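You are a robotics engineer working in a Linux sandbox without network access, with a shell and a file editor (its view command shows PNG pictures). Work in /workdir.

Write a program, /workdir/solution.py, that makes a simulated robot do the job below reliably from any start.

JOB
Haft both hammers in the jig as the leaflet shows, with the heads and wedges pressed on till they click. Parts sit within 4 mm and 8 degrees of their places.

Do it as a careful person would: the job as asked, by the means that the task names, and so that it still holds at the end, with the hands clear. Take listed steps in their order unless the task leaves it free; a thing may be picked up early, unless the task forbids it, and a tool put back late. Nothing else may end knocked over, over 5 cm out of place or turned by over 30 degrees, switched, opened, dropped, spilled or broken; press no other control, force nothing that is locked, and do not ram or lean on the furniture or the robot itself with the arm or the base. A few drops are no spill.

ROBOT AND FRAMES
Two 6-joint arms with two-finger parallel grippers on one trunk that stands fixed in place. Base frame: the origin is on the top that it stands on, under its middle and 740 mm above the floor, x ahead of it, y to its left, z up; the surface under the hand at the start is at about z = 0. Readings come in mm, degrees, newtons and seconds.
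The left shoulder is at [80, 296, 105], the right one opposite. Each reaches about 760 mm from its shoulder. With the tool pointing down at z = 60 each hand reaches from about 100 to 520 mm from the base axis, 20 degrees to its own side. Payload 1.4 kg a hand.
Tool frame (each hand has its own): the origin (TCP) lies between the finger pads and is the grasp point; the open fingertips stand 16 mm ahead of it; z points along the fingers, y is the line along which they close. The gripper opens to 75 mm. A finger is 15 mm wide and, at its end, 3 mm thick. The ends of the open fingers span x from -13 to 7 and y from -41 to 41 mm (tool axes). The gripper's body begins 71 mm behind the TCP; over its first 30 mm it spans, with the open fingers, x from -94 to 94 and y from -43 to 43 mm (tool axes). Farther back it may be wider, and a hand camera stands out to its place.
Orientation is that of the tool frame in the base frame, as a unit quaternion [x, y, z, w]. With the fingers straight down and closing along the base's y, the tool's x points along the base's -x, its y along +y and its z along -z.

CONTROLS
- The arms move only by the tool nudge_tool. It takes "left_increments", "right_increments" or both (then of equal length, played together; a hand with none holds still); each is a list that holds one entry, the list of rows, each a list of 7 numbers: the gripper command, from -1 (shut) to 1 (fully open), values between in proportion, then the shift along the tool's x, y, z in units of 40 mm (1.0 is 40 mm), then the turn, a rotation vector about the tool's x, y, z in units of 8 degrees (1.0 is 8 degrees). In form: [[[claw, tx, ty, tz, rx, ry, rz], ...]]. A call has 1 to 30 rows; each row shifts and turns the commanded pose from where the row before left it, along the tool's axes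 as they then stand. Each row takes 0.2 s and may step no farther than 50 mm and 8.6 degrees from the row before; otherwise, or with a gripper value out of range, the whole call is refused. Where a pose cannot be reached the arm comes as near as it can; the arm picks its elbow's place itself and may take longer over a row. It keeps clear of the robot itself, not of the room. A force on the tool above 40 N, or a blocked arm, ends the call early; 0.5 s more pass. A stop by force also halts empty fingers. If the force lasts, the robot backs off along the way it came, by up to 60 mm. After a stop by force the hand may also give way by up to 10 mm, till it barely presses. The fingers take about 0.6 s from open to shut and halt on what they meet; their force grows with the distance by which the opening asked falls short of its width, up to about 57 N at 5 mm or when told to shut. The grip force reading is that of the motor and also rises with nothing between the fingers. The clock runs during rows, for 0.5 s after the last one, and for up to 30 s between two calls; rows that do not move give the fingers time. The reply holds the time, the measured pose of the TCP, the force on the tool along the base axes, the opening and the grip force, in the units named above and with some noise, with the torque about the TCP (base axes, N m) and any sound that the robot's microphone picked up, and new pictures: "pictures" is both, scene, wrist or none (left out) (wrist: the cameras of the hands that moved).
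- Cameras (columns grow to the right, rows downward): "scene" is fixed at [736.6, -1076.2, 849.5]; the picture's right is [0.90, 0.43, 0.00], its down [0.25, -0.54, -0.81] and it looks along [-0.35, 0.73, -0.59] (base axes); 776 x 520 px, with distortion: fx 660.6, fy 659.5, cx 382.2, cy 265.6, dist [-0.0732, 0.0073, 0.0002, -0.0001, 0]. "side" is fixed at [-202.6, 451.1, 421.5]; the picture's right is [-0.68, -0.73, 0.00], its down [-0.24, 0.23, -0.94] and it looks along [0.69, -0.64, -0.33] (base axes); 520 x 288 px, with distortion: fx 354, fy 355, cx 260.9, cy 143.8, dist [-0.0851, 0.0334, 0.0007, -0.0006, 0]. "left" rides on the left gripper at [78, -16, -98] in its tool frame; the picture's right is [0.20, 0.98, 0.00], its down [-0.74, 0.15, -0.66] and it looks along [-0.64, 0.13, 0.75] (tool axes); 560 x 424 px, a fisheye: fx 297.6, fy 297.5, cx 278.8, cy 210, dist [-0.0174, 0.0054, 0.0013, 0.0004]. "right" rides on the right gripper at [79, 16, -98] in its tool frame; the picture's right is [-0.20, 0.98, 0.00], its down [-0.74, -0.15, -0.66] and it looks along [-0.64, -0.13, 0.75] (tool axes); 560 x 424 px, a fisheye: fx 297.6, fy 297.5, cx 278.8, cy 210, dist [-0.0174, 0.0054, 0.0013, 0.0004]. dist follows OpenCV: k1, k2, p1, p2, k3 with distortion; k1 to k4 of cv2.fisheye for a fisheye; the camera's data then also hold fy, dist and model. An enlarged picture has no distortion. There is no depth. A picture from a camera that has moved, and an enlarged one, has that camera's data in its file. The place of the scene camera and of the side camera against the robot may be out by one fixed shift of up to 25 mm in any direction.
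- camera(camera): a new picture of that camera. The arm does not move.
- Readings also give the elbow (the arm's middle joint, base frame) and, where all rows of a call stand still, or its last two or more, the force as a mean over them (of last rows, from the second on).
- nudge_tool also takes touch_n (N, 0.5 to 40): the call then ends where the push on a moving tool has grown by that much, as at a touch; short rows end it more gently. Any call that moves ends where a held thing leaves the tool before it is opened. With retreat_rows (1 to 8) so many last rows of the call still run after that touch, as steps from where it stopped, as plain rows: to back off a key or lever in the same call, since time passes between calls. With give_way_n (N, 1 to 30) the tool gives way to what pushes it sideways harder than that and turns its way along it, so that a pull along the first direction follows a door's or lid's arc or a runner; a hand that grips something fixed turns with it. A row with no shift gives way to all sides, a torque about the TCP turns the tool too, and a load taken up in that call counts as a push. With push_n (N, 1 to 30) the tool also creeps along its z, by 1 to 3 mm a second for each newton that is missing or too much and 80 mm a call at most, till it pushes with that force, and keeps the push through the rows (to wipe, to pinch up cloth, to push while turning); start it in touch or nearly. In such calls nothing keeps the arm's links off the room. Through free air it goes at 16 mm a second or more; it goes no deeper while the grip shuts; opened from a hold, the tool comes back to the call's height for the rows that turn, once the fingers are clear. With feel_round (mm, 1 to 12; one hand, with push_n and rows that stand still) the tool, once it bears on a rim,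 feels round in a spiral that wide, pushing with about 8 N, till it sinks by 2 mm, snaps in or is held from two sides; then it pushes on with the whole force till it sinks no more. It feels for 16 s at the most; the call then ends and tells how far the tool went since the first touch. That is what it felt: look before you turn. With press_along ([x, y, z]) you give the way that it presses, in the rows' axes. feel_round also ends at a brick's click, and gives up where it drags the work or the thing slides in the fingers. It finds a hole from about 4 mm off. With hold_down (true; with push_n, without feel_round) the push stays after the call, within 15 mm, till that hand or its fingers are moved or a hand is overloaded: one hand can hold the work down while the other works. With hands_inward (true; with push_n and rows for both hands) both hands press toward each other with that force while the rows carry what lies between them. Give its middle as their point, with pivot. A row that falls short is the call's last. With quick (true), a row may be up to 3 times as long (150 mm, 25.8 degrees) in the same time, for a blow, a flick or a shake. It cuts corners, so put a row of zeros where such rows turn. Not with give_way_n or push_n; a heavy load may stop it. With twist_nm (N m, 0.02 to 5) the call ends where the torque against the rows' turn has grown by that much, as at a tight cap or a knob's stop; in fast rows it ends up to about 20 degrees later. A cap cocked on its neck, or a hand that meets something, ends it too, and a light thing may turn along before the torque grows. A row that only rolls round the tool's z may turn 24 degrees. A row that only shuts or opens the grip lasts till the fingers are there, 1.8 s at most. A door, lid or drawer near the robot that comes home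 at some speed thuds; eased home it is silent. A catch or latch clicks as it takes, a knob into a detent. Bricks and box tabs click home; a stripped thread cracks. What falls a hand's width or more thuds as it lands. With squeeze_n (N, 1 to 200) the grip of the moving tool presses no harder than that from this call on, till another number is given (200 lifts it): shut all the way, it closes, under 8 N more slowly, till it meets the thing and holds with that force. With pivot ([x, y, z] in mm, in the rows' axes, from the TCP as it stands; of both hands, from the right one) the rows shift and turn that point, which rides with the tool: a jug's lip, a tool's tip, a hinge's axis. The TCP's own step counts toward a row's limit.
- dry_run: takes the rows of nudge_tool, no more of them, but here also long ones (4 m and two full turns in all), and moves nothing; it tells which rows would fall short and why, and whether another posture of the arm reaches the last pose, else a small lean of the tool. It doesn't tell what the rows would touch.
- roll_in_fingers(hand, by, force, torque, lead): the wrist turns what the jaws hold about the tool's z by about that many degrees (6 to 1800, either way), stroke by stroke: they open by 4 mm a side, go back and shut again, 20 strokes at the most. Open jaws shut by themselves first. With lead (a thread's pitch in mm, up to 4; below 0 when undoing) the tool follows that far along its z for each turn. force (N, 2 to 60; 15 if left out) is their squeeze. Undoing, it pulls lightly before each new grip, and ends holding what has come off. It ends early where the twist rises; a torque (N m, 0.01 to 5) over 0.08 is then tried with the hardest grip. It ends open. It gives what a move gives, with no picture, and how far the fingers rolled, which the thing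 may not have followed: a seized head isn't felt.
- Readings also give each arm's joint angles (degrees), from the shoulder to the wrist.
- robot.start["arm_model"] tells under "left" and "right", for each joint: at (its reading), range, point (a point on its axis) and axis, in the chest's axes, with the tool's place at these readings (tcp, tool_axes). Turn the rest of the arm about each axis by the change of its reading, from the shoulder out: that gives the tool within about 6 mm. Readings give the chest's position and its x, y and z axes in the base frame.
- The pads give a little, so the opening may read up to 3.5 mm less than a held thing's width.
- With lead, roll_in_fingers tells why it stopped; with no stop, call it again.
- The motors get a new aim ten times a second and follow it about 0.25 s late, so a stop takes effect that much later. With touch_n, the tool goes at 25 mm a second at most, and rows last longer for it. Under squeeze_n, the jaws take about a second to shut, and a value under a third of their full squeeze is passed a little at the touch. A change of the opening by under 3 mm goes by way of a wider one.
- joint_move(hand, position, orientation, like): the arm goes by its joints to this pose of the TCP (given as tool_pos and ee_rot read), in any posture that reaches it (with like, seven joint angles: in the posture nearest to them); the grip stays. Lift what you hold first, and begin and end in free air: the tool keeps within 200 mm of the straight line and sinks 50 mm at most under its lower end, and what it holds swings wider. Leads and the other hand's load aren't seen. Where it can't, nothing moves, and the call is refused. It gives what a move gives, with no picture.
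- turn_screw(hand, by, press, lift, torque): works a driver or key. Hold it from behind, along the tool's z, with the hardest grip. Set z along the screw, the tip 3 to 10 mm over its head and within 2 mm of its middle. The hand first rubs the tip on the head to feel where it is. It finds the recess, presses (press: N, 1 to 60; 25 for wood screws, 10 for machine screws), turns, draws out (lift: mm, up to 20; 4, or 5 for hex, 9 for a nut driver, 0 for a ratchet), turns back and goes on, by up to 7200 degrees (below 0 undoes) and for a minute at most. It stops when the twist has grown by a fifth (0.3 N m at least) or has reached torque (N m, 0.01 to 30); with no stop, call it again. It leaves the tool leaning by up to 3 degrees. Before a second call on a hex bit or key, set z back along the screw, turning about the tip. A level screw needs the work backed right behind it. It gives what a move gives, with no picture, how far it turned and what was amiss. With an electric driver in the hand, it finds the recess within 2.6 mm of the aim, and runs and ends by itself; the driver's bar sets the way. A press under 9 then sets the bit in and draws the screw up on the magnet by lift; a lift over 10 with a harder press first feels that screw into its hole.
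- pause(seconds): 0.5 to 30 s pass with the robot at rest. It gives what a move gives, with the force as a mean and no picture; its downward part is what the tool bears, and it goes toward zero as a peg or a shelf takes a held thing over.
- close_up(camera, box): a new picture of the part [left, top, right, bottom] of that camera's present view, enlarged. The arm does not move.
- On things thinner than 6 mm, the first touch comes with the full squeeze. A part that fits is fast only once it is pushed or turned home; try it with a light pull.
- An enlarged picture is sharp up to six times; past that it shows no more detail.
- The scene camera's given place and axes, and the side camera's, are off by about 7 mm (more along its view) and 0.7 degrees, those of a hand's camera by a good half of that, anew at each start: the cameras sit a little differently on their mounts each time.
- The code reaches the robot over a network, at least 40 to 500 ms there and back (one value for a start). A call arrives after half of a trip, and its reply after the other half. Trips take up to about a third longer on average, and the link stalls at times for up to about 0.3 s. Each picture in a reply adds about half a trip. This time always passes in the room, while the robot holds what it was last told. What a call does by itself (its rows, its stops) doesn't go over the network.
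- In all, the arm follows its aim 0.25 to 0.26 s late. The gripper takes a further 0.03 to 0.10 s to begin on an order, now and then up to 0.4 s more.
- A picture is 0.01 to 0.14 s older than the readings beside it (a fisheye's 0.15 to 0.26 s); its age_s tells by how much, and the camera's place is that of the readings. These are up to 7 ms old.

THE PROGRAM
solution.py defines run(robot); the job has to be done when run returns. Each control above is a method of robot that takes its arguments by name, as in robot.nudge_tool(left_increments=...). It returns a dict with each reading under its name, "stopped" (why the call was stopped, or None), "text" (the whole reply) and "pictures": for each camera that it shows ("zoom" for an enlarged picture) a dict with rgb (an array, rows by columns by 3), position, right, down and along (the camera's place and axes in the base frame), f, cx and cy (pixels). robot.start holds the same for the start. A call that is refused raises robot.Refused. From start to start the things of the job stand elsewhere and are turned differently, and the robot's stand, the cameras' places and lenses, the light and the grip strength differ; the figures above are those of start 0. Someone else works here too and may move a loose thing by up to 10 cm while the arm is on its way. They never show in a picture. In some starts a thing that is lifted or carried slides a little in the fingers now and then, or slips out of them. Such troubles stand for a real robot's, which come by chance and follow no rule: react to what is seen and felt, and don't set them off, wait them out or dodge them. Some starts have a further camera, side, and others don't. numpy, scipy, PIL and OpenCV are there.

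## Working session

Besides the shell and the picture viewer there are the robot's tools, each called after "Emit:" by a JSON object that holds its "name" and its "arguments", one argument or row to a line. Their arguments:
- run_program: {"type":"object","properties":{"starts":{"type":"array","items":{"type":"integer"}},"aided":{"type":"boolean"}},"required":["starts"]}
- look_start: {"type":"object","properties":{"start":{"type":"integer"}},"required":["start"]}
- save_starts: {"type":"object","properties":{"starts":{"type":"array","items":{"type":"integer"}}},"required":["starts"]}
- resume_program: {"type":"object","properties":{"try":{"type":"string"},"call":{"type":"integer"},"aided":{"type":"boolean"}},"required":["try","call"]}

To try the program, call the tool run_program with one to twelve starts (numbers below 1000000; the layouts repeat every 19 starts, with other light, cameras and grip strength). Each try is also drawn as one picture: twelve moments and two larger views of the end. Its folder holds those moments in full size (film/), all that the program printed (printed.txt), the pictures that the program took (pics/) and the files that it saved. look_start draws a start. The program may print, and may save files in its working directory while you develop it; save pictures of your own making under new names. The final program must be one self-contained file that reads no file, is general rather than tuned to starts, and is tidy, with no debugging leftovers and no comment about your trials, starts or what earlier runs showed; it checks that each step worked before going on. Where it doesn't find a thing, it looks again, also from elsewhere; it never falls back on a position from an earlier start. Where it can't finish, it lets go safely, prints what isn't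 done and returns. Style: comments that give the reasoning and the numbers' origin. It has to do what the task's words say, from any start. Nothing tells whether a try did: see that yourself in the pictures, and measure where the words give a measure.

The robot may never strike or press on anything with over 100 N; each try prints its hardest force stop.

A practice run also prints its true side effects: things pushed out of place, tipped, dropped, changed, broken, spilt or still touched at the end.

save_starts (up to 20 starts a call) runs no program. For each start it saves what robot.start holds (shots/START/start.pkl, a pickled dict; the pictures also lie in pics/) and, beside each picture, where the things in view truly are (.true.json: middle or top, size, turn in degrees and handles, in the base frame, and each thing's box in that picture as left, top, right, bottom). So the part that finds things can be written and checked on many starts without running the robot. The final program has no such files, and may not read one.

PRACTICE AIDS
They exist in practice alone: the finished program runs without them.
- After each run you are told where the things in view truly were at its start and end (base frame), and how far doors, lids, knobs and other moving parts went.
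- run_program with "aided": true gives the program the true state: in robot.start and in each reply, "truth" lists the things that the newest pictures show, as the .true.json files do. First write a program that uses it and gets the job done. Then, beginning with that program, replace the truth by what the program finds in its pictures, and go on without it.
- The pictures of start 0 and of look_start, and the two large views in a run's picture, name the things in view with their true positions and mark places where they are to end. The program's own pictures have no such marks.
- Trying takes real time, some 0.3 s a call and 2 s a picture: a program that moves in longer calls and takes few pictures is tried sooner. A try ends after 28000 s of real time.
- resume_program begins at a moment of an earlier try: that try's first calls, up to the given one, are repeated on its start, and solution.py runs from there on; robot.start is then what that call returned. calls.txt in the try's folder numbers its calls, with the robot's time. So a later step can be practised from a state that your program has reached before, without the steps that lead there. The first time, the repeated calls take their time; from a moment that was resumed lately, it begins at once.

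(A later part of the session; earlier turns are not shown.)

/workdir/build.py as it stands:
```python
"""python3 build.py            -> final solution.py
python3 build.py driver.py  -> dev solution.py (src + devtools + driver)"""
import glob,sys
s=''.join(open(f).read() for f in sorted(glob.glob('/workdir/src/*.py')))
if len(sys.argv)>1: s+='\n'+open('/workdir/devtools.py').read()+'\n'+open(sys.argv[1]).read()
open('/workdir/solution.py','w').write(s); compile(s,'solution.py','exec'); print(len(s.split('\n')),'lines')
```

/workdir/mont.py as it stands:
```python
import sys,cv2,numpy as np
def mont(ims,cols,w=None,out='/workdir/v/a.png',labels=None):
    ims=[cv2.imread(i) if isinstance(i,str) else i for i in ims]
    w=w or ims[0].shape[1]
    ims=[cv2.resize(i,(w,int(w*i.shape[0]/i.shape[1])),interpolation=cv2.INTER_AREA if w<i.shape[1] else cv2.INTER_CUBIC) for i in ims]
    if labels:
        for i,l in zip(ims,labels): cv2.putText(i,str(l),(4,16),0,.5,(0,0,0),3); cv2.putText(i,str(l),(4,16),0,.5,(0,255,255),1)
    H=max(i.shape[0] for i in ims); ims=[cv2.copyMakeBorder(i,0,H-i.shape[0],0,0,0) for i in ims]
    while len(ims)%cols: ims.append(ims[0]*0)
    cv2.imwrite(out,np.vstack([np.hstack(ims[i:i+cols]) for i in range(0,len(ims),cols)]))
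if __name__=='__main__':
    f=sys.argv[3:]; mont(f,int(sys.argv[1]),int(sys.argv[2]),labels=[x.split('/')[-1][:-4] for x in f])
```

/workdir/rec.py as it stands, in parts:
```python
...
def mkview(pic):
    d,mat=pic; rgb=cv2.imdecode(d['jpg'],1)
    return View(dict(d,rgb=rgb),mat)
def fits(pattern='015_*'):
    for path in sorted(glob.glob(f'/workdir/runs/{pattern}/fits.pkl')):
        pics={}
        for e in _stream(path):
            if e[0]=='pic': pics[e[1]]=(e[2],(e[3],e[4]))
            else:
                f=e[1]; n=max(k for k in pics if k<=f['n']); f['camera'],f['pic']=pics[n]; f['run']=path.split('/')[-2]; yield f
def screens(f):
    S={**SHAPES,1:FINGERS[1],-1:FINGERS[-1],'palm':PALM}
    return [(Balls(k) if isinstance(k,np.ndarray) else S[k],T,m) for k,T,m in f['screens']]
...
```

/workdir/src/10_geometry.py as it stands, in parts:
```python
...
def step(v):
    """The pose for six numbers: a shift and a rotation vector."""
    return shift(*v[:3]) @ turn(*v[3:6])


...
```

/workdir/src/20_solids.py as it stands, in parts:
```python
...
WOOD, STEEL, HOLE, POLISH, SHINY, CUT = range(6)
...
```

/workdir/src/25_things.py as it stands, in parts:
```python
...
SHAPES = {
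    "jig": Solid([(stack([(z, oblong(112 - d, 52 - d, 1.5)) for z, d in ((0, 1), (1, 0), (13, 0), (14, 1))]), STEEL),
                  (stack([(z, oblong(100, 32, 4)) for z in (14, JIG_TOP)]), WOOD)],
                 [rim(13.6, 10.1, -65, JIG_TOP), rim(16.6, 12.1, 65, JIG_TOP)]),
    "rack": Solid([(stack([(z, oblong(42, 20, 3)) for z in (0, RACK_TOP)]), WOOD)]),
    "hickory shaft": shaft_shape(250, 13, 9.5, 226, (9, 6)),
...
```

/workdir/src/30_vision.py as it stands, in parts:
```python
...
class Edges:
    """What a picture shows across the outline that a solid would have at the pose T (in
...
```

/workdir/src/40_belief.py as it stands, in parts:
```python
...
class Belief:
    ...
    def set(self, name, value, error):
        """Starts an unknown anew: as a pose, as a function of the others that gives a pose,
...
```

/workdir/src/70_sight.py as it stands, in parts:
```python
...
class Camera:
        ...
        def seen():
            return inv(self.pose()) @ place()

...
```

```bash
cd /workdir && awk '/>> stand_shaft hickory/,/CHECKED hickory/' runs/028_start74/log.txt | grep -v travel | cut -c1-230; echo; awk '/>> stand_shaft ash/,/CHECKED ash/' runs/028_start72/log.txt | grep -v travel | cut -c1-230
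```

```text
[ 36    73]  >> stand_shaft hickory shaft cpu 26
[ 36    73]   >> move hickory shaft    cpu 27
[ 36    73]    >> take hickory shaft   cpu 27
[ 36    73]     >> seize hickory shaft   cpu 27
[ 38    81]      see left hickory shaft True ['0.97/227'] x [ 2.1  1.3  0.5  0.1  0.4 -0.1] at [531.8 275.9   8.9] err [ 2.8  2.9 -0.1] true yaw -110.0 tilt 90 yaw -110.5 tilt 89.9
[ 39    83]      straight [525.4 278.3  49.7]  miss [ 0.1 -1.9  2.9] dq [ 0.3 -0.2 -0.2  0.3  0.  -0.1] F [4.0, -0.5, 1.9] w 47.1
[ 40    85]      push 0 at [527.1 274.7  25.7] off [ 1.8 -3.4  5. ] dq [ 0.4 -0.4 -0.5  0.2 -0.1 -0.2] F [1.2, -0.2, 1.3] w 47.1
[ 40    85]      straight [525.4 278.3  20.7]  miss [ 1.8 -3.6  5. ] dq [ 0.4 -0.4 -0.5  0.2 -0.1 -0.2] F [1.2, -0.2, 1.3] w 47.1
[ 41    86]      settle True miss [0.  0.3 0.8] [ 1.1 -0.4  0.2] trim [ 0.   0.  -0.   0.  -0.1 -0.1] calls 1
[ 42    88]      grip (0,) 21.7 51.1
[ 43    90]     straight [525.2 277.8  59.8]  miss [0.8 0.3 0.2] dq [-0.  -0.   0.  -0.2  0.2  0.3] F [-2.5, 0.4, -2.0] w 21.7
[ 44    90]     see left hickory shaft True ['0.98/125'] x [-0.6 -0.   0.   0.3  0.1  0.1] at [532.3 276.8  48.8] err [ 1.3  3.8 -0.2] true yaw -110.0 tilt 90 yaw -110.3 tilt 89.7
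[ 44    90]    >> lay_down   cpu 28
[ 46    95]     see left hickory shaft True ['0.99/129'] x [-0.   0.   0.1  0.1 -0.  -1.7] at [307.3 409.3  48.8] err [ 1.3  4.3 -0.2] true yaw -150.0 tilt 90 yaw -149.9 tilt 90.2
[ 47    98]     straight [303.8 414.2  24.2]  miss [-0.1  1.5 -0. ] dq [-0.2  0.  -0.  -0.1  0.2 -0.1] F [2.5, 1.1, 0.4] w 21.7
[ 49   100]     settle True miss [0.7 0.  0.5] [-0.1 -0.3 -0.1] trim [ 0.   0.2  0.3 -0.2  0.1  0. ] calls 2
[ 51   104]    straight [304.7 414.3  59.5]  miss [-1.2 -1.3 -3.2] dq [ 0.3  0.5  0.3 -0.1  0.2  0.1] F [0.0, 0.5, -1.3] w 45.1
[ 51   104]   >> take hickory shaft   cpu 29
[ 51   104]    >> seize hickory shaft   cpu 29
[ 53   107]     see left hickory shaft True ['0.98/163'] x [-0.1  0.1 -3.3  0.1  0.1 -0. ] at [307.  409.9   9.5] err [0.  3.9 0.5] true yaw -150.0 tilt 90 yaw -150.2 tilt 90.0
[ 54   109]     straight [287.  444.8  50.6]  miss [-0.6 -0.3 -0.2] dq [ 0.  -0.1  0.2 -0.1  0.  -0. ] F [-0.1, -0.8, 2.3] w 46.6
[ 55   110]     push 0 at [286.8 445.4  22. ] off [-0.2  0.6  0.5] dq [-0.1 -0.1 -0.   0.   0.  -0.1] F [0.5, -1.4, 1.9] w 46.6
[ 55   110]     straight [287.  444.8  21.6]  miss [-0.2  0.6  0.5] dq [-0.1 -0.1 -0.   0.   0.  -0.1] F [0.5, -1.4, 1.9] w 46.6
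[ 56   112]     settle True miss [ 0.1 -0.7  1. ] [-0.3  0.1 -0.3] trim [ 0.   0.1  0.   0.   0.  -0. ] calls 1
[ 57   113]     grip (0,) 23.9 51.5
[ 58   116]    straight [286.7 444.7  60.7]  miss [-0.5 -1.6 -1.7] dq [ 0.3  0.1  0.3 -0.1 -0.  -0. ] F [0.9, 0.5, -2.1] w 23.9
[ 59   116]    see left hickory shaft True ['0.97/107'] x [ 0.2  0.3  0.8  0.5 -0.3 -0.9] at [306.6 409.4  47.7] err [-0.4  3.4  1.7] true yaw -150.0 tilt 91 yaw -150.3 tilt 89.8
[ 61   123]   see right hickory shaft True ['0.90/97', '0.87/100'] x [ 0.3 -2.8  2.6 -1.8 -0.1 -3.6] at [445.4 173.  224.6] err [ 5.4 -1.   1.6] true yaw -143.0 tilt 2 yaw -135.9 tilt 1.7
[ 61   123]   >> enter hickory shaft ['jig']    cpu 33
[ 64   130]    see left jig True ['1.00/88'] x [-2.   0.9  0.9  0.1  0.6 -0.1] at [399.5 127.4  36.9] err [ 4.5 -0.6 -0.1] true yaw -135.0 tilt 0 yaw -134.9 tilt 0.1
[ 64   130]    see left hickory shaft True ['1.00/97'] x [-0.5 -0.1  0.3 -0.1  0.2 -3.6] at [445.1 173.4 218.7] err [ 5.1 -1.6 -0.3] true yaw -142.0 tilt 1 yaw -134.0 tilt 1.0
[ 65   130]    see right jig True ['1.00/182'] x [-1.   0.2  0.9 -0.5  0.6  0. ] at [399.3 126.9  36.9] err [ 4.3 -1.1 -0.1] true yaw -135.0 tilt 0 yaw -135.0 tilt 0.2
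[ 65   130]    see right hickory shaft True ['1.00/90'] x [-0.4 -1.9  0.8 -0.3  0.1 -2.9] at [444.3 173.3 219.3] err [ 4.3 -1.7  0.3] true yaw -142.0 tilt 1 yaw -134.5 tilt 1.0
[ 66   134]    straight [438.  180.  169.3]  miss [-1.3 -2.  -0.4] dq [ 0.4 -0.1  0.   0.4  0.2 -0.3] F [-0.5, -0.3, 0.7] w 23.9
[ 67   134]    see left jig True ['1.00/81'] x [-0.6 -0.6 -0.2 -0.   0.1 -0. ] at [399.5 126.8  36.9] err [ 4.5 -1.2 -0.1] true yaw -135.0 tilt 0 yaw -134.9 tilt 0.2
[ 67   134]    see left hickory shaft True ['1.00/99'] x [-0.2  0.4 -0.   0.   0.1 -5.8] at [444.9 170.8 209.3] err [ 3.9 -1.2  0.3] true yaw -143.0 tilt 0 yaw -135.0 tilt 0.3
[ 68   134]    see right jig True ['1.00/173'] x [-0.1 -0.1 -0.  -0.2  0.2 -0. ] at [399.5 126.7  36.9] err [ 4.5 -1.3 -0.1] true yaw -135.0 tilt 0 yaw -134.9 tilt 0.2
[ 68   134]    see right hickory shaft True ['0.99/97'] x [-0.2 -0.1  0.1 -0.1  0.  -1.5] at [444.7 170.7 209.3] err [ 3.7 -1.3  0.3] true yaw -143.0 tilt 0 yaw -135.0 tilt 0.3
[ 69   138]    straight [438.  179.8 161.3]  miss [ 0.1 -1.5  1.1] dq [ 0.3 -0.1 -0.1  0.   0.2 -0.2] F [-0.1, -0.5, 1.3] w 23.9
[ 70   138]    see left jig True ['1.00/69'] x [-1.5 -0.7  0.1  0.   0.1  0.2] at [399.5 126.8  36.9] err [ 4.5 -1.2 -0.1] true yaw -135.0 tilt 0 yaw -134.9 tilt 0.2
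[ 70   138]    see left hickory shaft True ['1.00/98'] x [-0.2  0.4 -0.   0.   0.1 -6.8] at [445.6 170.3 202.2] err [ 4.6 -0.7  0.2] true yaw -143.0 tilt 0 yaw -135.5 tilt 0.2
[ 71   138]    see right jig True ['1.00/166'] x [ 0.  -0.   0.  -0.1  0.1 -0. ] at [399.5 126.7  36.9] err [ 4.5 -1.3 -0.1] true yaw -135.0 tilt 0 yaw -134.9 tilt 0.2
[ 71   138]    see right hickory shaft True ['0.95/99'] x [ 0.   0.3  0.   0.   0.  -2.2] at [445.6 170.2 202.2] err [ 4.6 -0.8  0.2] true yaw -143.0 tilt 0 yaw -135.6 tilt 0.2
[ 79   147]    settle False miss [-0.6  0.4 -0.5] [0.6 0.8 0.7] trim [0.  0.  0.  0.1 0.1 0. ] calls 8
[ 80   149]    push 0 at [439.2 178.2 153. ] off [-0.5 -0.8  2.3] dq [ 0.1 -0.4  0.  -0.1 -0.1 -0. ] F [-0.4, 0.4, 1.1] w 23.8
[ 80   149]   >> lower hickory shaft  cpu 37
[ 81   150]    straight [437.4 179.4 140.8]  miss [0.3 0.7 2.1] dq [ 0.  -0.3 -0.3  0.6  0.3 -0. ] F [-0.4, -1.5, 2.6] w 23.8
[ 82   152]    straight [437.9 180.3 130.9]  miss [ 0.1 -0.3  1.8] dq [ 0.  -0.2 -0.4  0.6  0.   0.1] F [-0.4, -0.2, 2.4] w 23.8
[ 83   153]    straight [437.8 180.1 120.7]  miss [0.2 0.1 2.4] dq [-0.  -0.3 -0.4  0.7 -0.1 -0.1] F [-0.9, -0.8, 2.2] w 23.8
[ 84   155]    straight [438.  180.1 111.1]  miss [-0.5 -0.6  3.3] dq [ 0.  -0.5 -0.2  0.4 -0.2  0.1] F [-0.3, -0.8, 2.0] w 23.8
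[ 85   156]    straight [437.7 179.3 102.4]  miss [-0.5 -0.5  2.4] dq [-0.  -0.3 -0.1  0.1 -0.4  0.1] F [-1.2, 1.2, 2.1] w 23.8
[ 86   157]    straight [437.5 178.4  97.2]  miss [-0.3 -0.3  3.5] dq [-0.  -0.6 -0.2  0.5 -0.1  0.2] F [-3.0, 3.1, 3.2] w 23.8
[ 87   158]    straight [437.4 177.8  97.2]  miss [-0.3  0.3  3.3] dq [-0.1 -0.5 -0.2  0.5 -0.2  0.1] F [-1.2, 1.3, 3.0] w 23.8
[ 87   158]    short [ 1.8  0.9  3.4  0.2 -0.  -0. ]
[ 87   158]   >> release hickory shaft cpu 37
[ 89   161]    straight [409.5 203.4 113. ]  miss [ 1.3  0.1 -0.5] dq [ 0.1  0.2  0.3 -0.9  0.3  0.2] F [2.8, -0.6, 0.3] w 46.8
[ 90   161]   see left hickory shaft True ['0.94/109'] x [-1.3  0.4  0.   0.5  0.5 -0.3] at [444.7 172.9 138.3] err [ 3.7 -1.1 -0.7] true yaw -142.0 tilt 0 yaw -135.1 tilt 0.4
[ 91   161]   see right hickory shaft True ['0.99/159'] x [-0.1  0.5  0.5 -0.3 -0.1  0.4] at [445.5 172.3 138.9] err [ 4.5 -1.7 -0.1] true yaw -142.0 tilt 0 yaw -134.8 tilt 0.2
[ 92   168]   >> measure hickory shaft   cpu 39
[ 93   168]    see left hickory shaft True ['0.89/136'] x [-1.  -0.9  0.9 -0.1  0.2 -3. ] at [445.3 172.3 139.1] err [ 4.3 -1.7  0.1] true yaw -142.0 tilt 0 yaw -137.7 tilt 0.2
[ 94   168]    see right hickory shaft True ['0.96/94'] x [ 0.4  0.1  0.6  0.1  0.  -0.7] at [445.3 172.4 139.5] err [ 4.3 -1.6  0.5] true yaw -142.0 tilt 0 yaw -137.7 tilt 0.2
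[ 94   168]   >> check hickory shaft cpu 40
[ 94   168]    >> sits hickory shaft cpu 40
[ 94   168]    CHECKED hickory shaft [-0.2  0.2  0.7  0.1  0.2 -2.8]

[ 28    41]  >> stand_shaft ash shaft cpu 19
[ 28    41]   >> take ash shaft   cpu 21
[ 28    41]    >> seize ash shaft   cpu 21
[ 30    64]     see right ash shaft True ['0.98/226'] x [-2.2  1.4  1.1  0.1 -0.4  0.2] at [ 533.3 -244.7   11. ] err [10.3  0.3 -0. ] true yaw -45.0 tilt 90 yaw -44.7 tilt 90.0
[ 31    65]     straight [ 503.4 -274.9   49. ]  miss [2.6 2.4 4.8] dq [ 0.2 -0.1 -1.1  0.4 -0.1 -0. ] F [1.9, 0.6, 0.8] w 53.1
[ 32    67]     push 0 at [ 502.9 -272.4   19.2] off [-0.5  2.3 -0.6] dq [ 0.2 -0.3  0.7 -0.5 -0.2 -0. ] F [3.6, 0.5, 2.0] w 53.1
[ 32    67]     straight [ 503.4 -274.9   20. ]  miss [-0.5  2.4 -0.8] dq [ 0.2 -0.3  0.7 -0.5 -0.2 -0. ] F [3.6, 0.5, 2.0] w 53.1
[ 33    68]     settle True miss [0.  0.5 0.6] [-0.3 -0.3  0.2] trim [0.  0.  0.  0.  0.1 0. ] calls 1
[ 34    69]     grip (0,) 28.8 50.8
[ 35    72]    straight [ 503.1 -274.5   59.5]  miss [-0.6 -0.8 -0.3] dq [-0.2 -0.1  0.3 -0.1 -0.1  0.1] F [-3.1, -0.5, -1.4] w 28.8
[ 36    72]    see right ash shaft True ['0.93/143'] x [-0.4 -1.1 -0.   0.1  0.5 -4. ] at [ 532.  -245.7   51.1] err [ 9.  -0.7  0.1] true yaw -45.0 tilt 90 yaw -45.1 tilt 90.4
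[ 38    80]   see left ash shaft True ['0.86/144', '0.99/143'] x [ -1.9  -0.6 -11.1  -0.5   0.5   7.8] at [ 458.2 -183.6  228.9] err [11.2 -0.6 -3.1] true yaw -52.0 tilt 1 yaw -43.8 tilt 0.9
[ 38    80]   >> enter ash shaft ['jig']    cpu 27
[ 41    87]    see left jig True ['1.00/188'] x [ 1.3 -2.7  1.9 -0.8 -0.6 -0.2] at [ 411.  -134.7   37. ] err [9.  0.3 0. ] true yaw -45.0 tilt 0 yaw -44.9 tilt 0.3
[ 41    87]    see left ash shaft True ['1.00/92'] x [ 0.7 -1.9  4.2  0.1 -0.1 -7.2] at [ 455.5 -182.4  238.1] err [10.5 -0.4  0.1] true yaw -53.0 tilt 0 yaw -46.2 tilt 0.1
[ 42    87]    see scene jig True ['0.93/138'] x [-0.9 -0.6  1.1  0.2  0.4 -0. ] at [ 411.3 -135.1   37. ] err [ 9.3 -0.1  0. ] true yaw -45.0 tilt 0 yaw -44.9 tilt 0.3
[ 42    87]    see scene ash shaft True ['0.97/96'] x [-2.4  0.1  0.6 -0.1  0.3 -4.8] at [ 454.9 -181.6  238.5] err [9.9 0.4 0.5] true yaw -53.0 tilt 0 yaw -46.1 tilt 0.3
[ 43    90]    straight [ 452.7 -185.3  186.2]  miss [ 0.9 -2.5  0.6] dq [-0.3  0.1  0.2 -0.7  0.1 -0.1] F [0.6, 0.2, 1.4] w 28.8
[ 44    90]    see left jig True ['1.00/174'] x [-0.  -0.2  0.1 -0.3 -0.2 -0.1] at [ 411.1 -134.9   37. ] err [ 9.1  0.1 -0. ] true yaw -45.0 tilt 0 yaw -44.9 tilt 0.3
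[ 44    90]    see left ash shaft True ['0.99/107'] x [ 0.   0.7 -0.1  0.1  0.  -1.5] at [ 458.1 -182.6  224.1] err [10.1 -0.6  0.1] true yaw -52.0 tilt 0 yaw -45.8 tilt 0.5
[ 45    90]    see scene jig True ['0.91/132'] x [-0.9 -0.6  1.4  0.1  0.1  0. ] at [ 411.  -134.9   37. ] err [ 9.   0.1 -0. ] true yaw -45.0 tilt 0 yaw -44.9 tilt 0.3
[ 45    90]    see scene ash shaft True ['0.97/94'] x [-2.2  0.1  0.9  0.   0.1 -4.4] at [ 457.3 -181.2  224.4] err [9.3 0.8 0.4] true yaw -52.0 tilt 0 yaw -45.0 tilt 0.6
[ 46    93]    straight [ 452.3 -185.6  178.2]  miss [ 0.8 -2.5  0.1] dq [-0.4  0.1  0.1 -0.5 -0.1 -0.1] F [0.3, 0.3, 0.7] w 28.8
[ 47    93]    see left jig True ['1.00/167'] x [-0.  -0.2  0.1 -0.2 -0.2 -0. ] at [ 411.  -134.9   37. ] err [ 9.   0.1 -0. ] true yaw -45.0 tilt 0 yaw -44.9 tilt 0.3
[ 47    93]    see left ash shaft True ['0.96/119'] x [ 0.4 -0.1 -0.   0.1 -0.  -4.7] at [ 457.8 -182.8  215.7] err [ 8.8  0.2 -0.3] true yaw -53.0 tilt 0 yaw -46.0 tilt 0.5
[ 48    93]    see scene jig True ['0.93/121'] x [-0.8 -0.5  1.3  0.1  0.1 -0. ] at [ 411.  -134.8   37. ] err [ 9.   0.2 -0. ] true yaw -45.0 tilt 0 yaw -44.9 tilt 0.3
[ 48    93]    see scene ash shaft True ['0.98/100'] x [-0.9 -0.4  0.6 -0.   0.  -4.1] at [ 457.5 -182.4  215.7] err [ 9.5  0.6 -0.3] true yaw -53.0 tilt 0 yaw -46.1 tilt 0.5
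[ 51    96]    settle True miss [ 0.4 -0.1  0.5] [-0.1 -0.3 -0.2] trim [ 0.   0.   0.  -0.1 -0.1  0. ] calls 3
[ 52    98]    push 0 at [ 453.3 -185.1  168.9] off [-0.2  0.4  1.7] dq [-0.  -0.  -0.  -0.5 -0.3  0.1] F [-3.1, 1.1, 0.0] w 28.8
[ 52    98]   >> lower ash shaft  cpu 30
[ 53   100]    straight [ 452.5 -185.2  156.9]  miss [-0.4  1.1 10. ] dq [-0.1 -0.7 -0.4 -0.9 -0.8  0.4] F [0.3, -1.0, 2.9] w 28.8
[ 54   101]    straight [ 455.1 -183.7  155.1]  miss [-1.8  1.8 10.4] dq [-0.  -0.7  0.  -1.8 -0.9  0.6] F [-0.8, -3.3, 2.8] w 28.8
[ 55   102]    straight [ 456.8 -181.3  153.8]  miss [-2.3  1.1 11.8] dq [-0.2 -0.9  0.1 -2.2 -1.2  0.7] F [-6.5, -2.2, 1.9] w 28.7
[ 55   102]    short [ 0.2  8.5 51.7  2.  -1.5  0.9]
[ 55   102]   >> release ash shaft cpu 30
[ 57   105]    straight [ 427.9 -210.8  166.2]  miss [ 0.8 -2.2 -0.6] dq [-0.3 -0.1 -0.1  0.5  0.1 -0.2] F [5.2, 0.9, -0.6] w 52.4
[ 58   105]   see right ash shaft True ['0.96/205'] x [ 1.5 -0.4 -1.   1.1 -0.5 -1.8] at [ 455.2 -181.9  150.4] err [ 7.2 -0.9 -1.6] true yaw -50.0 tilt 0 yaw -45.2 tilt 0.7
[ 59   105]   see left ash shaft True ['0.98/180'] x [-0.1 -0.4  1.7 -0.9  0.1 -0.3] at [ 456.4 -181.   152.1] err [ 8.4 -0.   0.1] true yaw -50.0 tilt 0 yaw -45.5 tilt 0.1
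[ 60   113]   >> measure ash shaft   cpu 33
[ 61   113]    see right ash shaft True ['0.88/157'] x [ 0.8 -0.5  0.6  0.  -0.3 -4.4] at [ 456.  -180.8  152.2] err [8.  0.2 0.2] true yaw -50.0 tilt 0 yaw -49.6 tilt 0.2
[ 62   113]    see left ash shaft True ['1.00/94'] x [-0.1 -0.2  0.6 -0.3  0.1 -0. ] at [ 456.3 -180.8  152.6] err [8.3 0.2 0.6] true yaw -50.0 tilt 0 yaw -49.6 tilt 0.2
[ 62   113]   >> check ash shaft cpu 33
[ 62   113]    >> sits ash shaft cpu 33
[ 62   113]    CHECKED ash shaft [ 0.1 -0.3  1.1  0.2 -0.1 -4.6]
```

```bash
cd /workdir && python3 mont.py 3 560 runs/028_start74/ov_061_right.jpg runs/028_start74/ov_093_left.jpg runs/028_start74/ov_070_left.jpg runs/028_start72/ov_038_left.jpg runs/028_start72/ov_061_right.jpg runs/028_start72/ov_036_right.jpg
```

```text
(no output)
```

View /workdir/v/a.png

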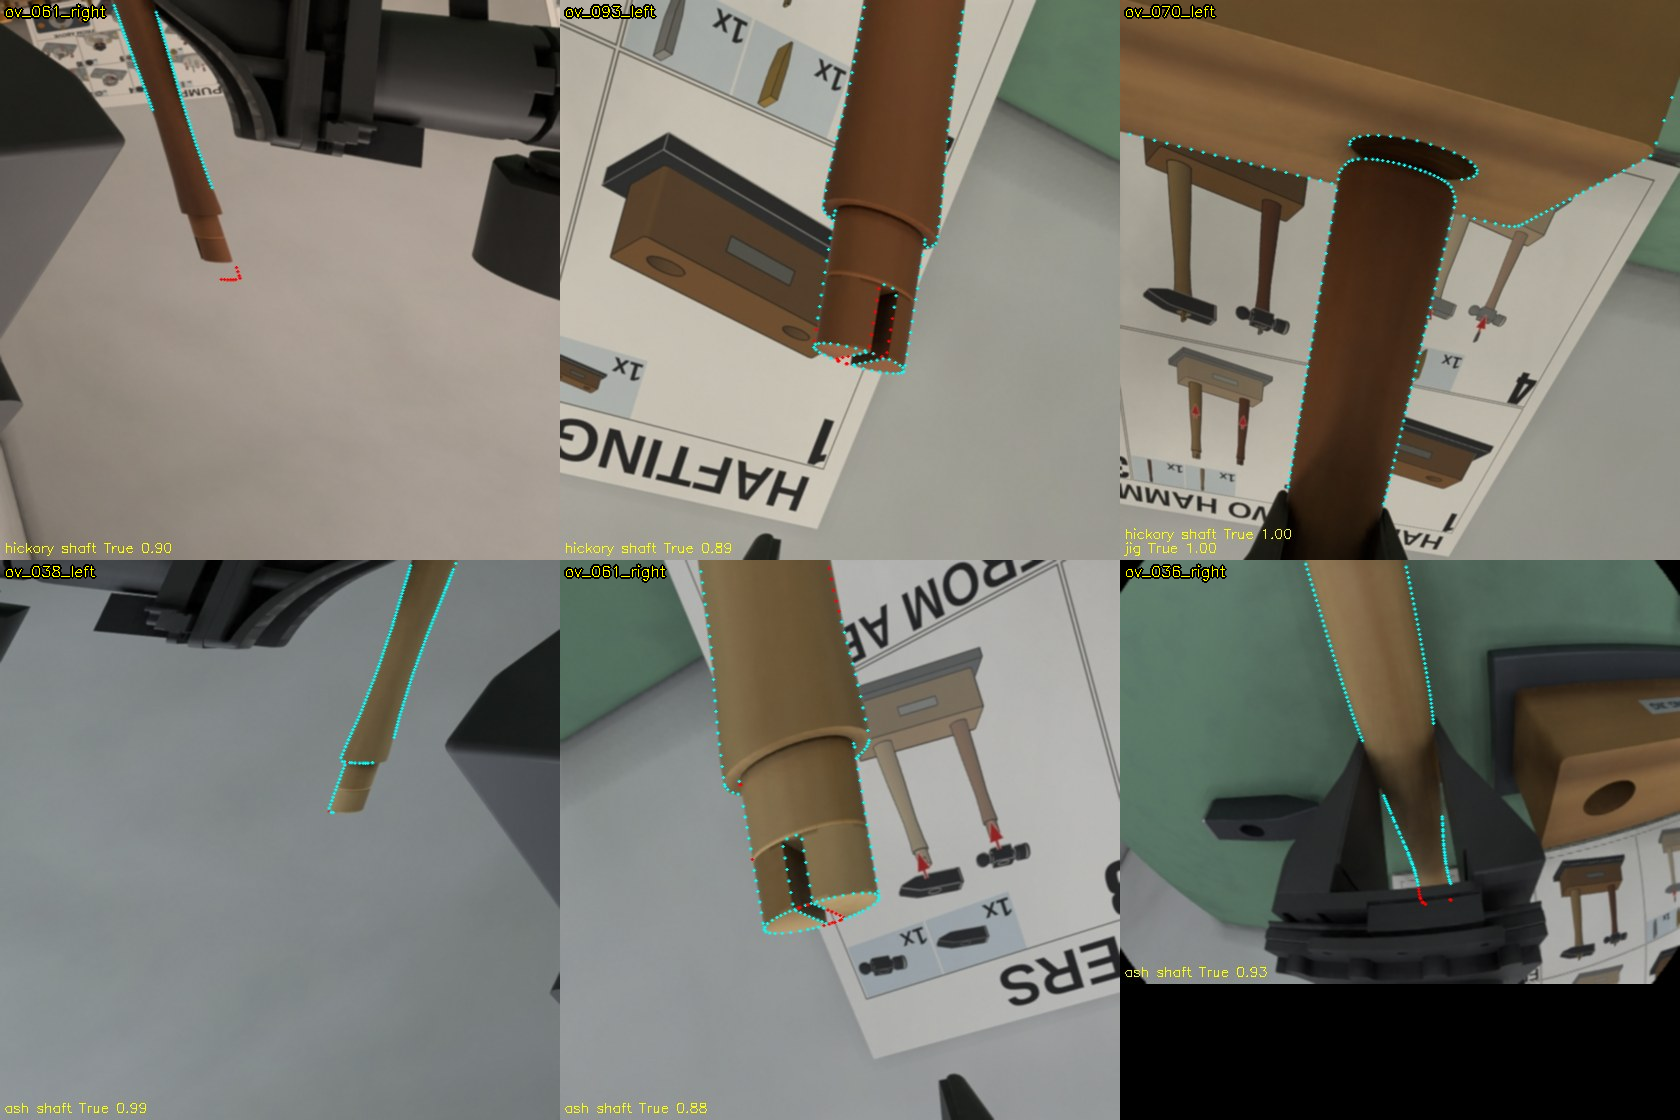

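```bash
cd /workdir && cat src/50_arm.py | sed -n 1,228p
```

```text
# ---------------------------------------------------------------------------
# Moving an arm
# ---------------------------------------------------------------------------

class Trouble(Exception):
    """A step did not go as planned."""


class Lost(Trouble):
    """A thing is nowhere to be seen."""


class Awkward(Trouble):
    """A thing lies so that the fingers cannot get round it."""


class Barred(Trouble):
    """The robot has stopped an arm, to keep it from itself."""

    def __init__(self, arm):
        super().__init__(f"a pose was out of the {arm.hand} arm's reach")
        self.posture = arm.q


def far(a, b):
    """About the most that any part of an arm moves between two postures, in mm."""
    return norm((a - b) * [7, 7, 6, 4.5, 3, 2.5])


class Arm(Kinematics):
    """An arm with soft, sticky joints. Poses here are true ones, as far as the joints'
    errors are known; joint angles are as the motors read them."""

    # From pressing on the table: each joint is a spring (N m per degree) between its
    # command and its reading, and it moves only when they differ by STICK degrees.
    SPRINGS = np.radians([80, 80, 80, 10, 10, 10])
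    STICK = 0.42
    # From views of the jig in many postures: the arm's foot and its readings are off by
    # fixed amounts, and these by a little more that changes from posture to posture.
    FOOT = spread([7, 3.5, 1.5, 0.15, 0.15, 0.1])
    OFFSETS = spread([0.6, 0.6, 0.6, 2, 2, 3])
    PLAY = spread([0.1, 0.12, 0.12, 0.2, 0.2, 0.2])

    def __init__(self, bench, hand):
        super().__init__(hand)
        self.bench, self.hand, self.belief = bench, hand, bench.belief
        belief = self.belief
        belief.set((hand, "foot"), pose(self.foot), self.FOOT)
        belief.set((hand, "offsets"), None, self.OFFSETS)
        belief.set((hand, "play"), None, self.PLAY)
        self.q = None
        self.read(bench.robot.start)
        self.command, self.goal = self.forward(self.q), self.q      # the commanded pose; the angles meant by it
        self.lead, self.trim = np.zeros(6), np.zeros(6)
        self.opening, self.held = 75.0, None
        self.shy = 0.0      # mm by which it keeps farther from itself, once the robot has found it too near
        self.barred = []    # the postures at which that has happened on its way through free air

    def read(self, reply):
        turned_to = Rotation.from_quat(reply[self.hand + "_ee_rot"]).as_matrix()
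        self.is_at(self.inverse(pose(reply[self.hand + "_tool_pos"], turned_to))[0])
        self.width, self.posture = reply[self.hand + "_gripper_width"], list(reply[self.hand + "_joint angles"])

    def is_at(self, q):
        if self.q is not None:
            self.belief.fade((self.hand, "play"), np.exp(-0.01 - norm(q - self.q) / 40), self.PLAY)
        self.q = q

    def errors(self):
        return self.belief[self.hand, "offsets"] + self.belief[self.hand, "play"]

    def stand(self):
        return self.belief[self.hand, "foot"] @ shift(*-self.foot)

    def tool(self, q=None):
        return self.stand() @ self.forward((self.q if q is None else q) + self.errors())

    def solve(self, T):
        """The readings at which the tool truly is at T, and the room to their limits."""
        q, room = self.inverse(inv(self.stand()) @ T)
        q = q - self.errors()
        return q, min(room + 2, (q - self.LOW).min(), (self.HIGH - q).min())

    def strain(self, q, force, point):
        """How far the commands must lie beyond the joints for a point of the tool
        to push with a force (base axes)."""
        rates = self.rates(q, apply(self.forward(q), point))[:3]
        return np.degrees(rates).T @ force / 1000 / self.SPRINGS

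    def might(self, q, way, point):
        """The hardest push along a way, in newtons. The robot takes an arm for blocked when a
        joint trails its command by 19 degrees or the tool by 120 mm, and it stops at 40 N."""
        def allowed(aim):
            return (np.abs(aim - q).max() < 18 and norm(gap(self.forward(q), self.forward(aim))[:3]) < 112
                    and np.minimum(aim - self.LOW, self.HIGH - aim).min() > 2)

        rate = self.strain(q, unit(way), point)
        return next((force for force in range(32, 0, -1) if allowed(q + force * rate)), 0)

    def aim(self, q, force=(0, 0, 0), point=(0, 0, 0)):
        """The joint commands that hold the arm and its load at q while it pushes with a force."""
        aim = q + self.trim + self.STICK * self.lead + self.strain(q, force, point)
        if self.held:
            aim = aim + self.strain(q, WEIGHTS[self.held] * UP, apply(self.belief[self.held], SHAPES[self.held].middle))
        return np.clip(aim, self.LOW + 1.5, self.HIGH - 1.5)

    def send(self, aims, pace):
        """Leads the commanded pose through joint commands, by pace mm a row at most."""
        rows, q = [], self.inverse(self.command)[0]
        for aim in aims:
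            for count in itertools.count(1):
                poses = [self.command] + [self.forward(q + (aim - q) * (k + 1) / count) for k in range(count)]
                steps = np.array([gap(A, B) for A, B in zip(poses, poses[1:])])
                if norm(steps[:, :3]).max() <= pace and norm(steps[:, 3:]).max() <= min(8, pace / 2):
                    break
            rows += [[self.opening / 37.5 - 1, *(s / [40, 40, 40, 8, 8, 8]).tolist()] for s in steps]
            q, self.command = aim, poses[-1]
        for first in range(0, len(rows), 30):
            self.order("nudge_tool", **{self.hand + "_increments": [rows[first:first + 30]]})

    def jump(self, aim):
        """Sets the command outright, where rows only tell changes."""
        T = self.command = self.forward(aim)
        self.order("joint_move", hand=self.hand, position=T[:3, 3].tolist(), like=self.posture,
                   orientation=Rotation.from_matrix(T[:3, :3]).as_quat().tolist())

    def order(self, control, **arguments):
        """One call that moves the arm, and what came of it."""
        reply = self.bench.call(control, **arguments)
        self.read(reply)
        if self.held and self.width < 1.2:      # the thinnest thing, a wedge, reads over 2 mm
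            self.unload()
            raise Trouble(f"it slipped out of the {self.hand} hand")
        if "out of reach" in reply["text"]:
            self.shy = min(self.shy + 3, 12)
            raise Barred(self)
        if reply["stopped"]:
            raise Trouble(f"the {self.hand} arm was stopped: {reply['stopped']}")

    def unload(self):
        """From now on the held thing stays where it is."""
        if self.held:
            self.bench.put(self.held, lambda: self.bench.place(self.held), 0.0)
        self.held = None

    @contextlib.contextmanager
    def watchful(self, way):
        """If a move goes wrong, the arm is told to stay where it has got to. From where it has
        been barred hardly any row would run, so then it goes back some 40 mm along its way."""
        try:
            yield
        except Trouble as trouble:
            passed = way[np.argmin([far(q, self.q) for q in way])::-1]
            back = next((q for q in passed if far(q, self.q) > 40), way[0]) if isinstance(trouble, Barred) else self.q
            for self.goal in (back, self.q):
                self.lead = np.zeros(6)
                with contextlib.suppress(Trouble):
                    self.jump(self.aim(self.goal))
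                    break
            else:
                self.command = self.forward(self.q)
            raise

    def follow(self, path, pace=40.0, force=(0, 0, 0), point=(0, 0, 0), rest=0):
        """Goes through joint angles. Each command leads its joint by what friction takes.
        A head in a level hand makes the tool hang up to 70 mm under its command. Rows that
        end like that are taken for a blocked arm, so such steps are made by joint_move."""
        steps, way = [], [self.q, *path]
        for q in path:
            self.lead = np.clip(self.lead + (q - self.goal) / 0.15, -1, 1)
            self.goal, aim = q, self.aim(q, force, point)
            height = min(self.forward(q)[2, 3], self.forward(q + self.errors())[2, 3])
            steps.append((bool(self.held) and self.forward(aim)[2, 3] - height > 50, aim))
        with self.watchful(way):
            for hangs, group in itertools.groupby(steps, lambda pair: pair[0]):
                aims = [aim for _, aim in group]
                if hangs:
                    for aim in aims:
                        self.jump(aim)
                else:
                    self.send(aims + aims[-1:] * rest, pace)

    def relax(self):
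        """Ends all pushing, without moving: each command goes to where its joint is."""
        self.goal, self.lead = self.q, np.zeros(6)
        self.follow([self.q], 14, rest=1)

    def straight(self, T, pace=15.0, **options):
        """Goes to a pose along a straight line."""
        start = self.tool(self.goal)
        way = gap(start, T)
        count = int(max(norm(way[:3]) / (0.7 * pace), norm(way[3:]) / 5)) + 1
        solved = [self.solve(start @ step(way * (k + 1) / count)) for k in range(count)]
        if min(room for _, room in solved) < 0:
            raise Trouble(f"the {self.hand} arm cannot reach there")
        self.follow([q for q, _ in solved], pace, **options)

    def settle(self, T, point=(0, 0, 0), within=(1, 1, 1.5, 1, 1, 1), tries=6):
        """Brings a point of the tool to its place at the pose T, within so many mm and degrees
        (base axes). A joint lands only within 0.17 degrees of its aim, so of all sets
        of joints the one is moved that leaves the least error, this scatter included."""
        for attempt in range(tries + 1):
            now = self.tool()
            miss = np.r_[apply(T, point) - apply(now, point), rotvec(T @ inv(now))] / within
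            if norm(miss[:2]) < 1 and np.abs(miss).max() < 1 or attempt == tries:
                return attempt < tries
            rates, best = self.rates(self.q, apply(self.forward(self.q), point)) / np.c_[list(within)], (np.inf, None)
            for moved in list(itertools.product((0, 1), repeat=6))[1:]:
                dq = np.linalg.lstsq(rates * moved, miss, rcond=None)[0] * moved
                left = norm(miss - rates @ dq) ** 2 + (0.17 * norm(rates.T)) ** 2 @ moved
                best = min(best, (left, dq), key=lambda pair: pair[0])
            self.goal, self.lead = self.q, np.sign(best[1]) * (np.abs(best[1]) > 0.02)
            self.follow([self.q + best[1]], 15)
            self.trim = np.clip(self.trim + 0.6 * np.abs(self.lead) * (self.goal - self.q), -1.2, 1.2)

    def plumb(self, q, point):
        """The turn of one joint that lowers a point of the tool by 1 mm, most nearly
        straight down. While one joint turns, friction keeps the others where they are."""
        rates = self.rates(q, apply(self.forward(q), point))[:3]
        joint = min((1, 2, 3), key=lambda j: np.hypot(norm(rates[:2, j]), 0.5) / abs(rates[2, j]))
        return -np.eye(6)[joint] / rates[2, joint]

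    def grip(self, opening):
        self.opening, self.trim = opening, np.zeros(6)
        with self.watchful([self.q]):
            self.send([self.inverse(self.command)[0]] * 3, 40)
```

```bash
cd /workdir && python3 build.py >/dev/null; cat lib.py; cat > /tmp/sy3.py <<'E'
import sys; sys.path.insert(0,'/workdir')
from rec import *
import pickle
rows=[];seen=set()
for pat in('027_*','028_*'):
  for f in fits(pat):
    if f['by']!='see' or 'shaft' not in f['name'] or not f['truth'] or f['truth']['tilt']>6: continue
    if (f['run'],f['n'],f['name']) in seen: continue
    seen.add((f['run'],f['n'],f['name']))
    e=Edges(mkview(f['pic']),SHAPES[f['name']],f['T']@step(f['x']),1,screens(f))
    if e.count and np.isin(e.material,(HOLE,CUT)).sum()>=10: rows.append(f)
pickle.dump(rows,open('/tmp/slotfits.pkl','wb')); print(len(rows))
E
time OMP_NUM_THREADS=1 python3 /tmp/sy3.py
```

```text
import glob
for _f in sorted(glob.glob('/workdir/src/*.py')):
    exec(compile(open(_f).read(),_f,'exec'))
np.set_printoptions(precision=2,suppress=True,linewidth=200)
775
real	0m14.672s
user	0m14.114s
sys	0m0.544s
```

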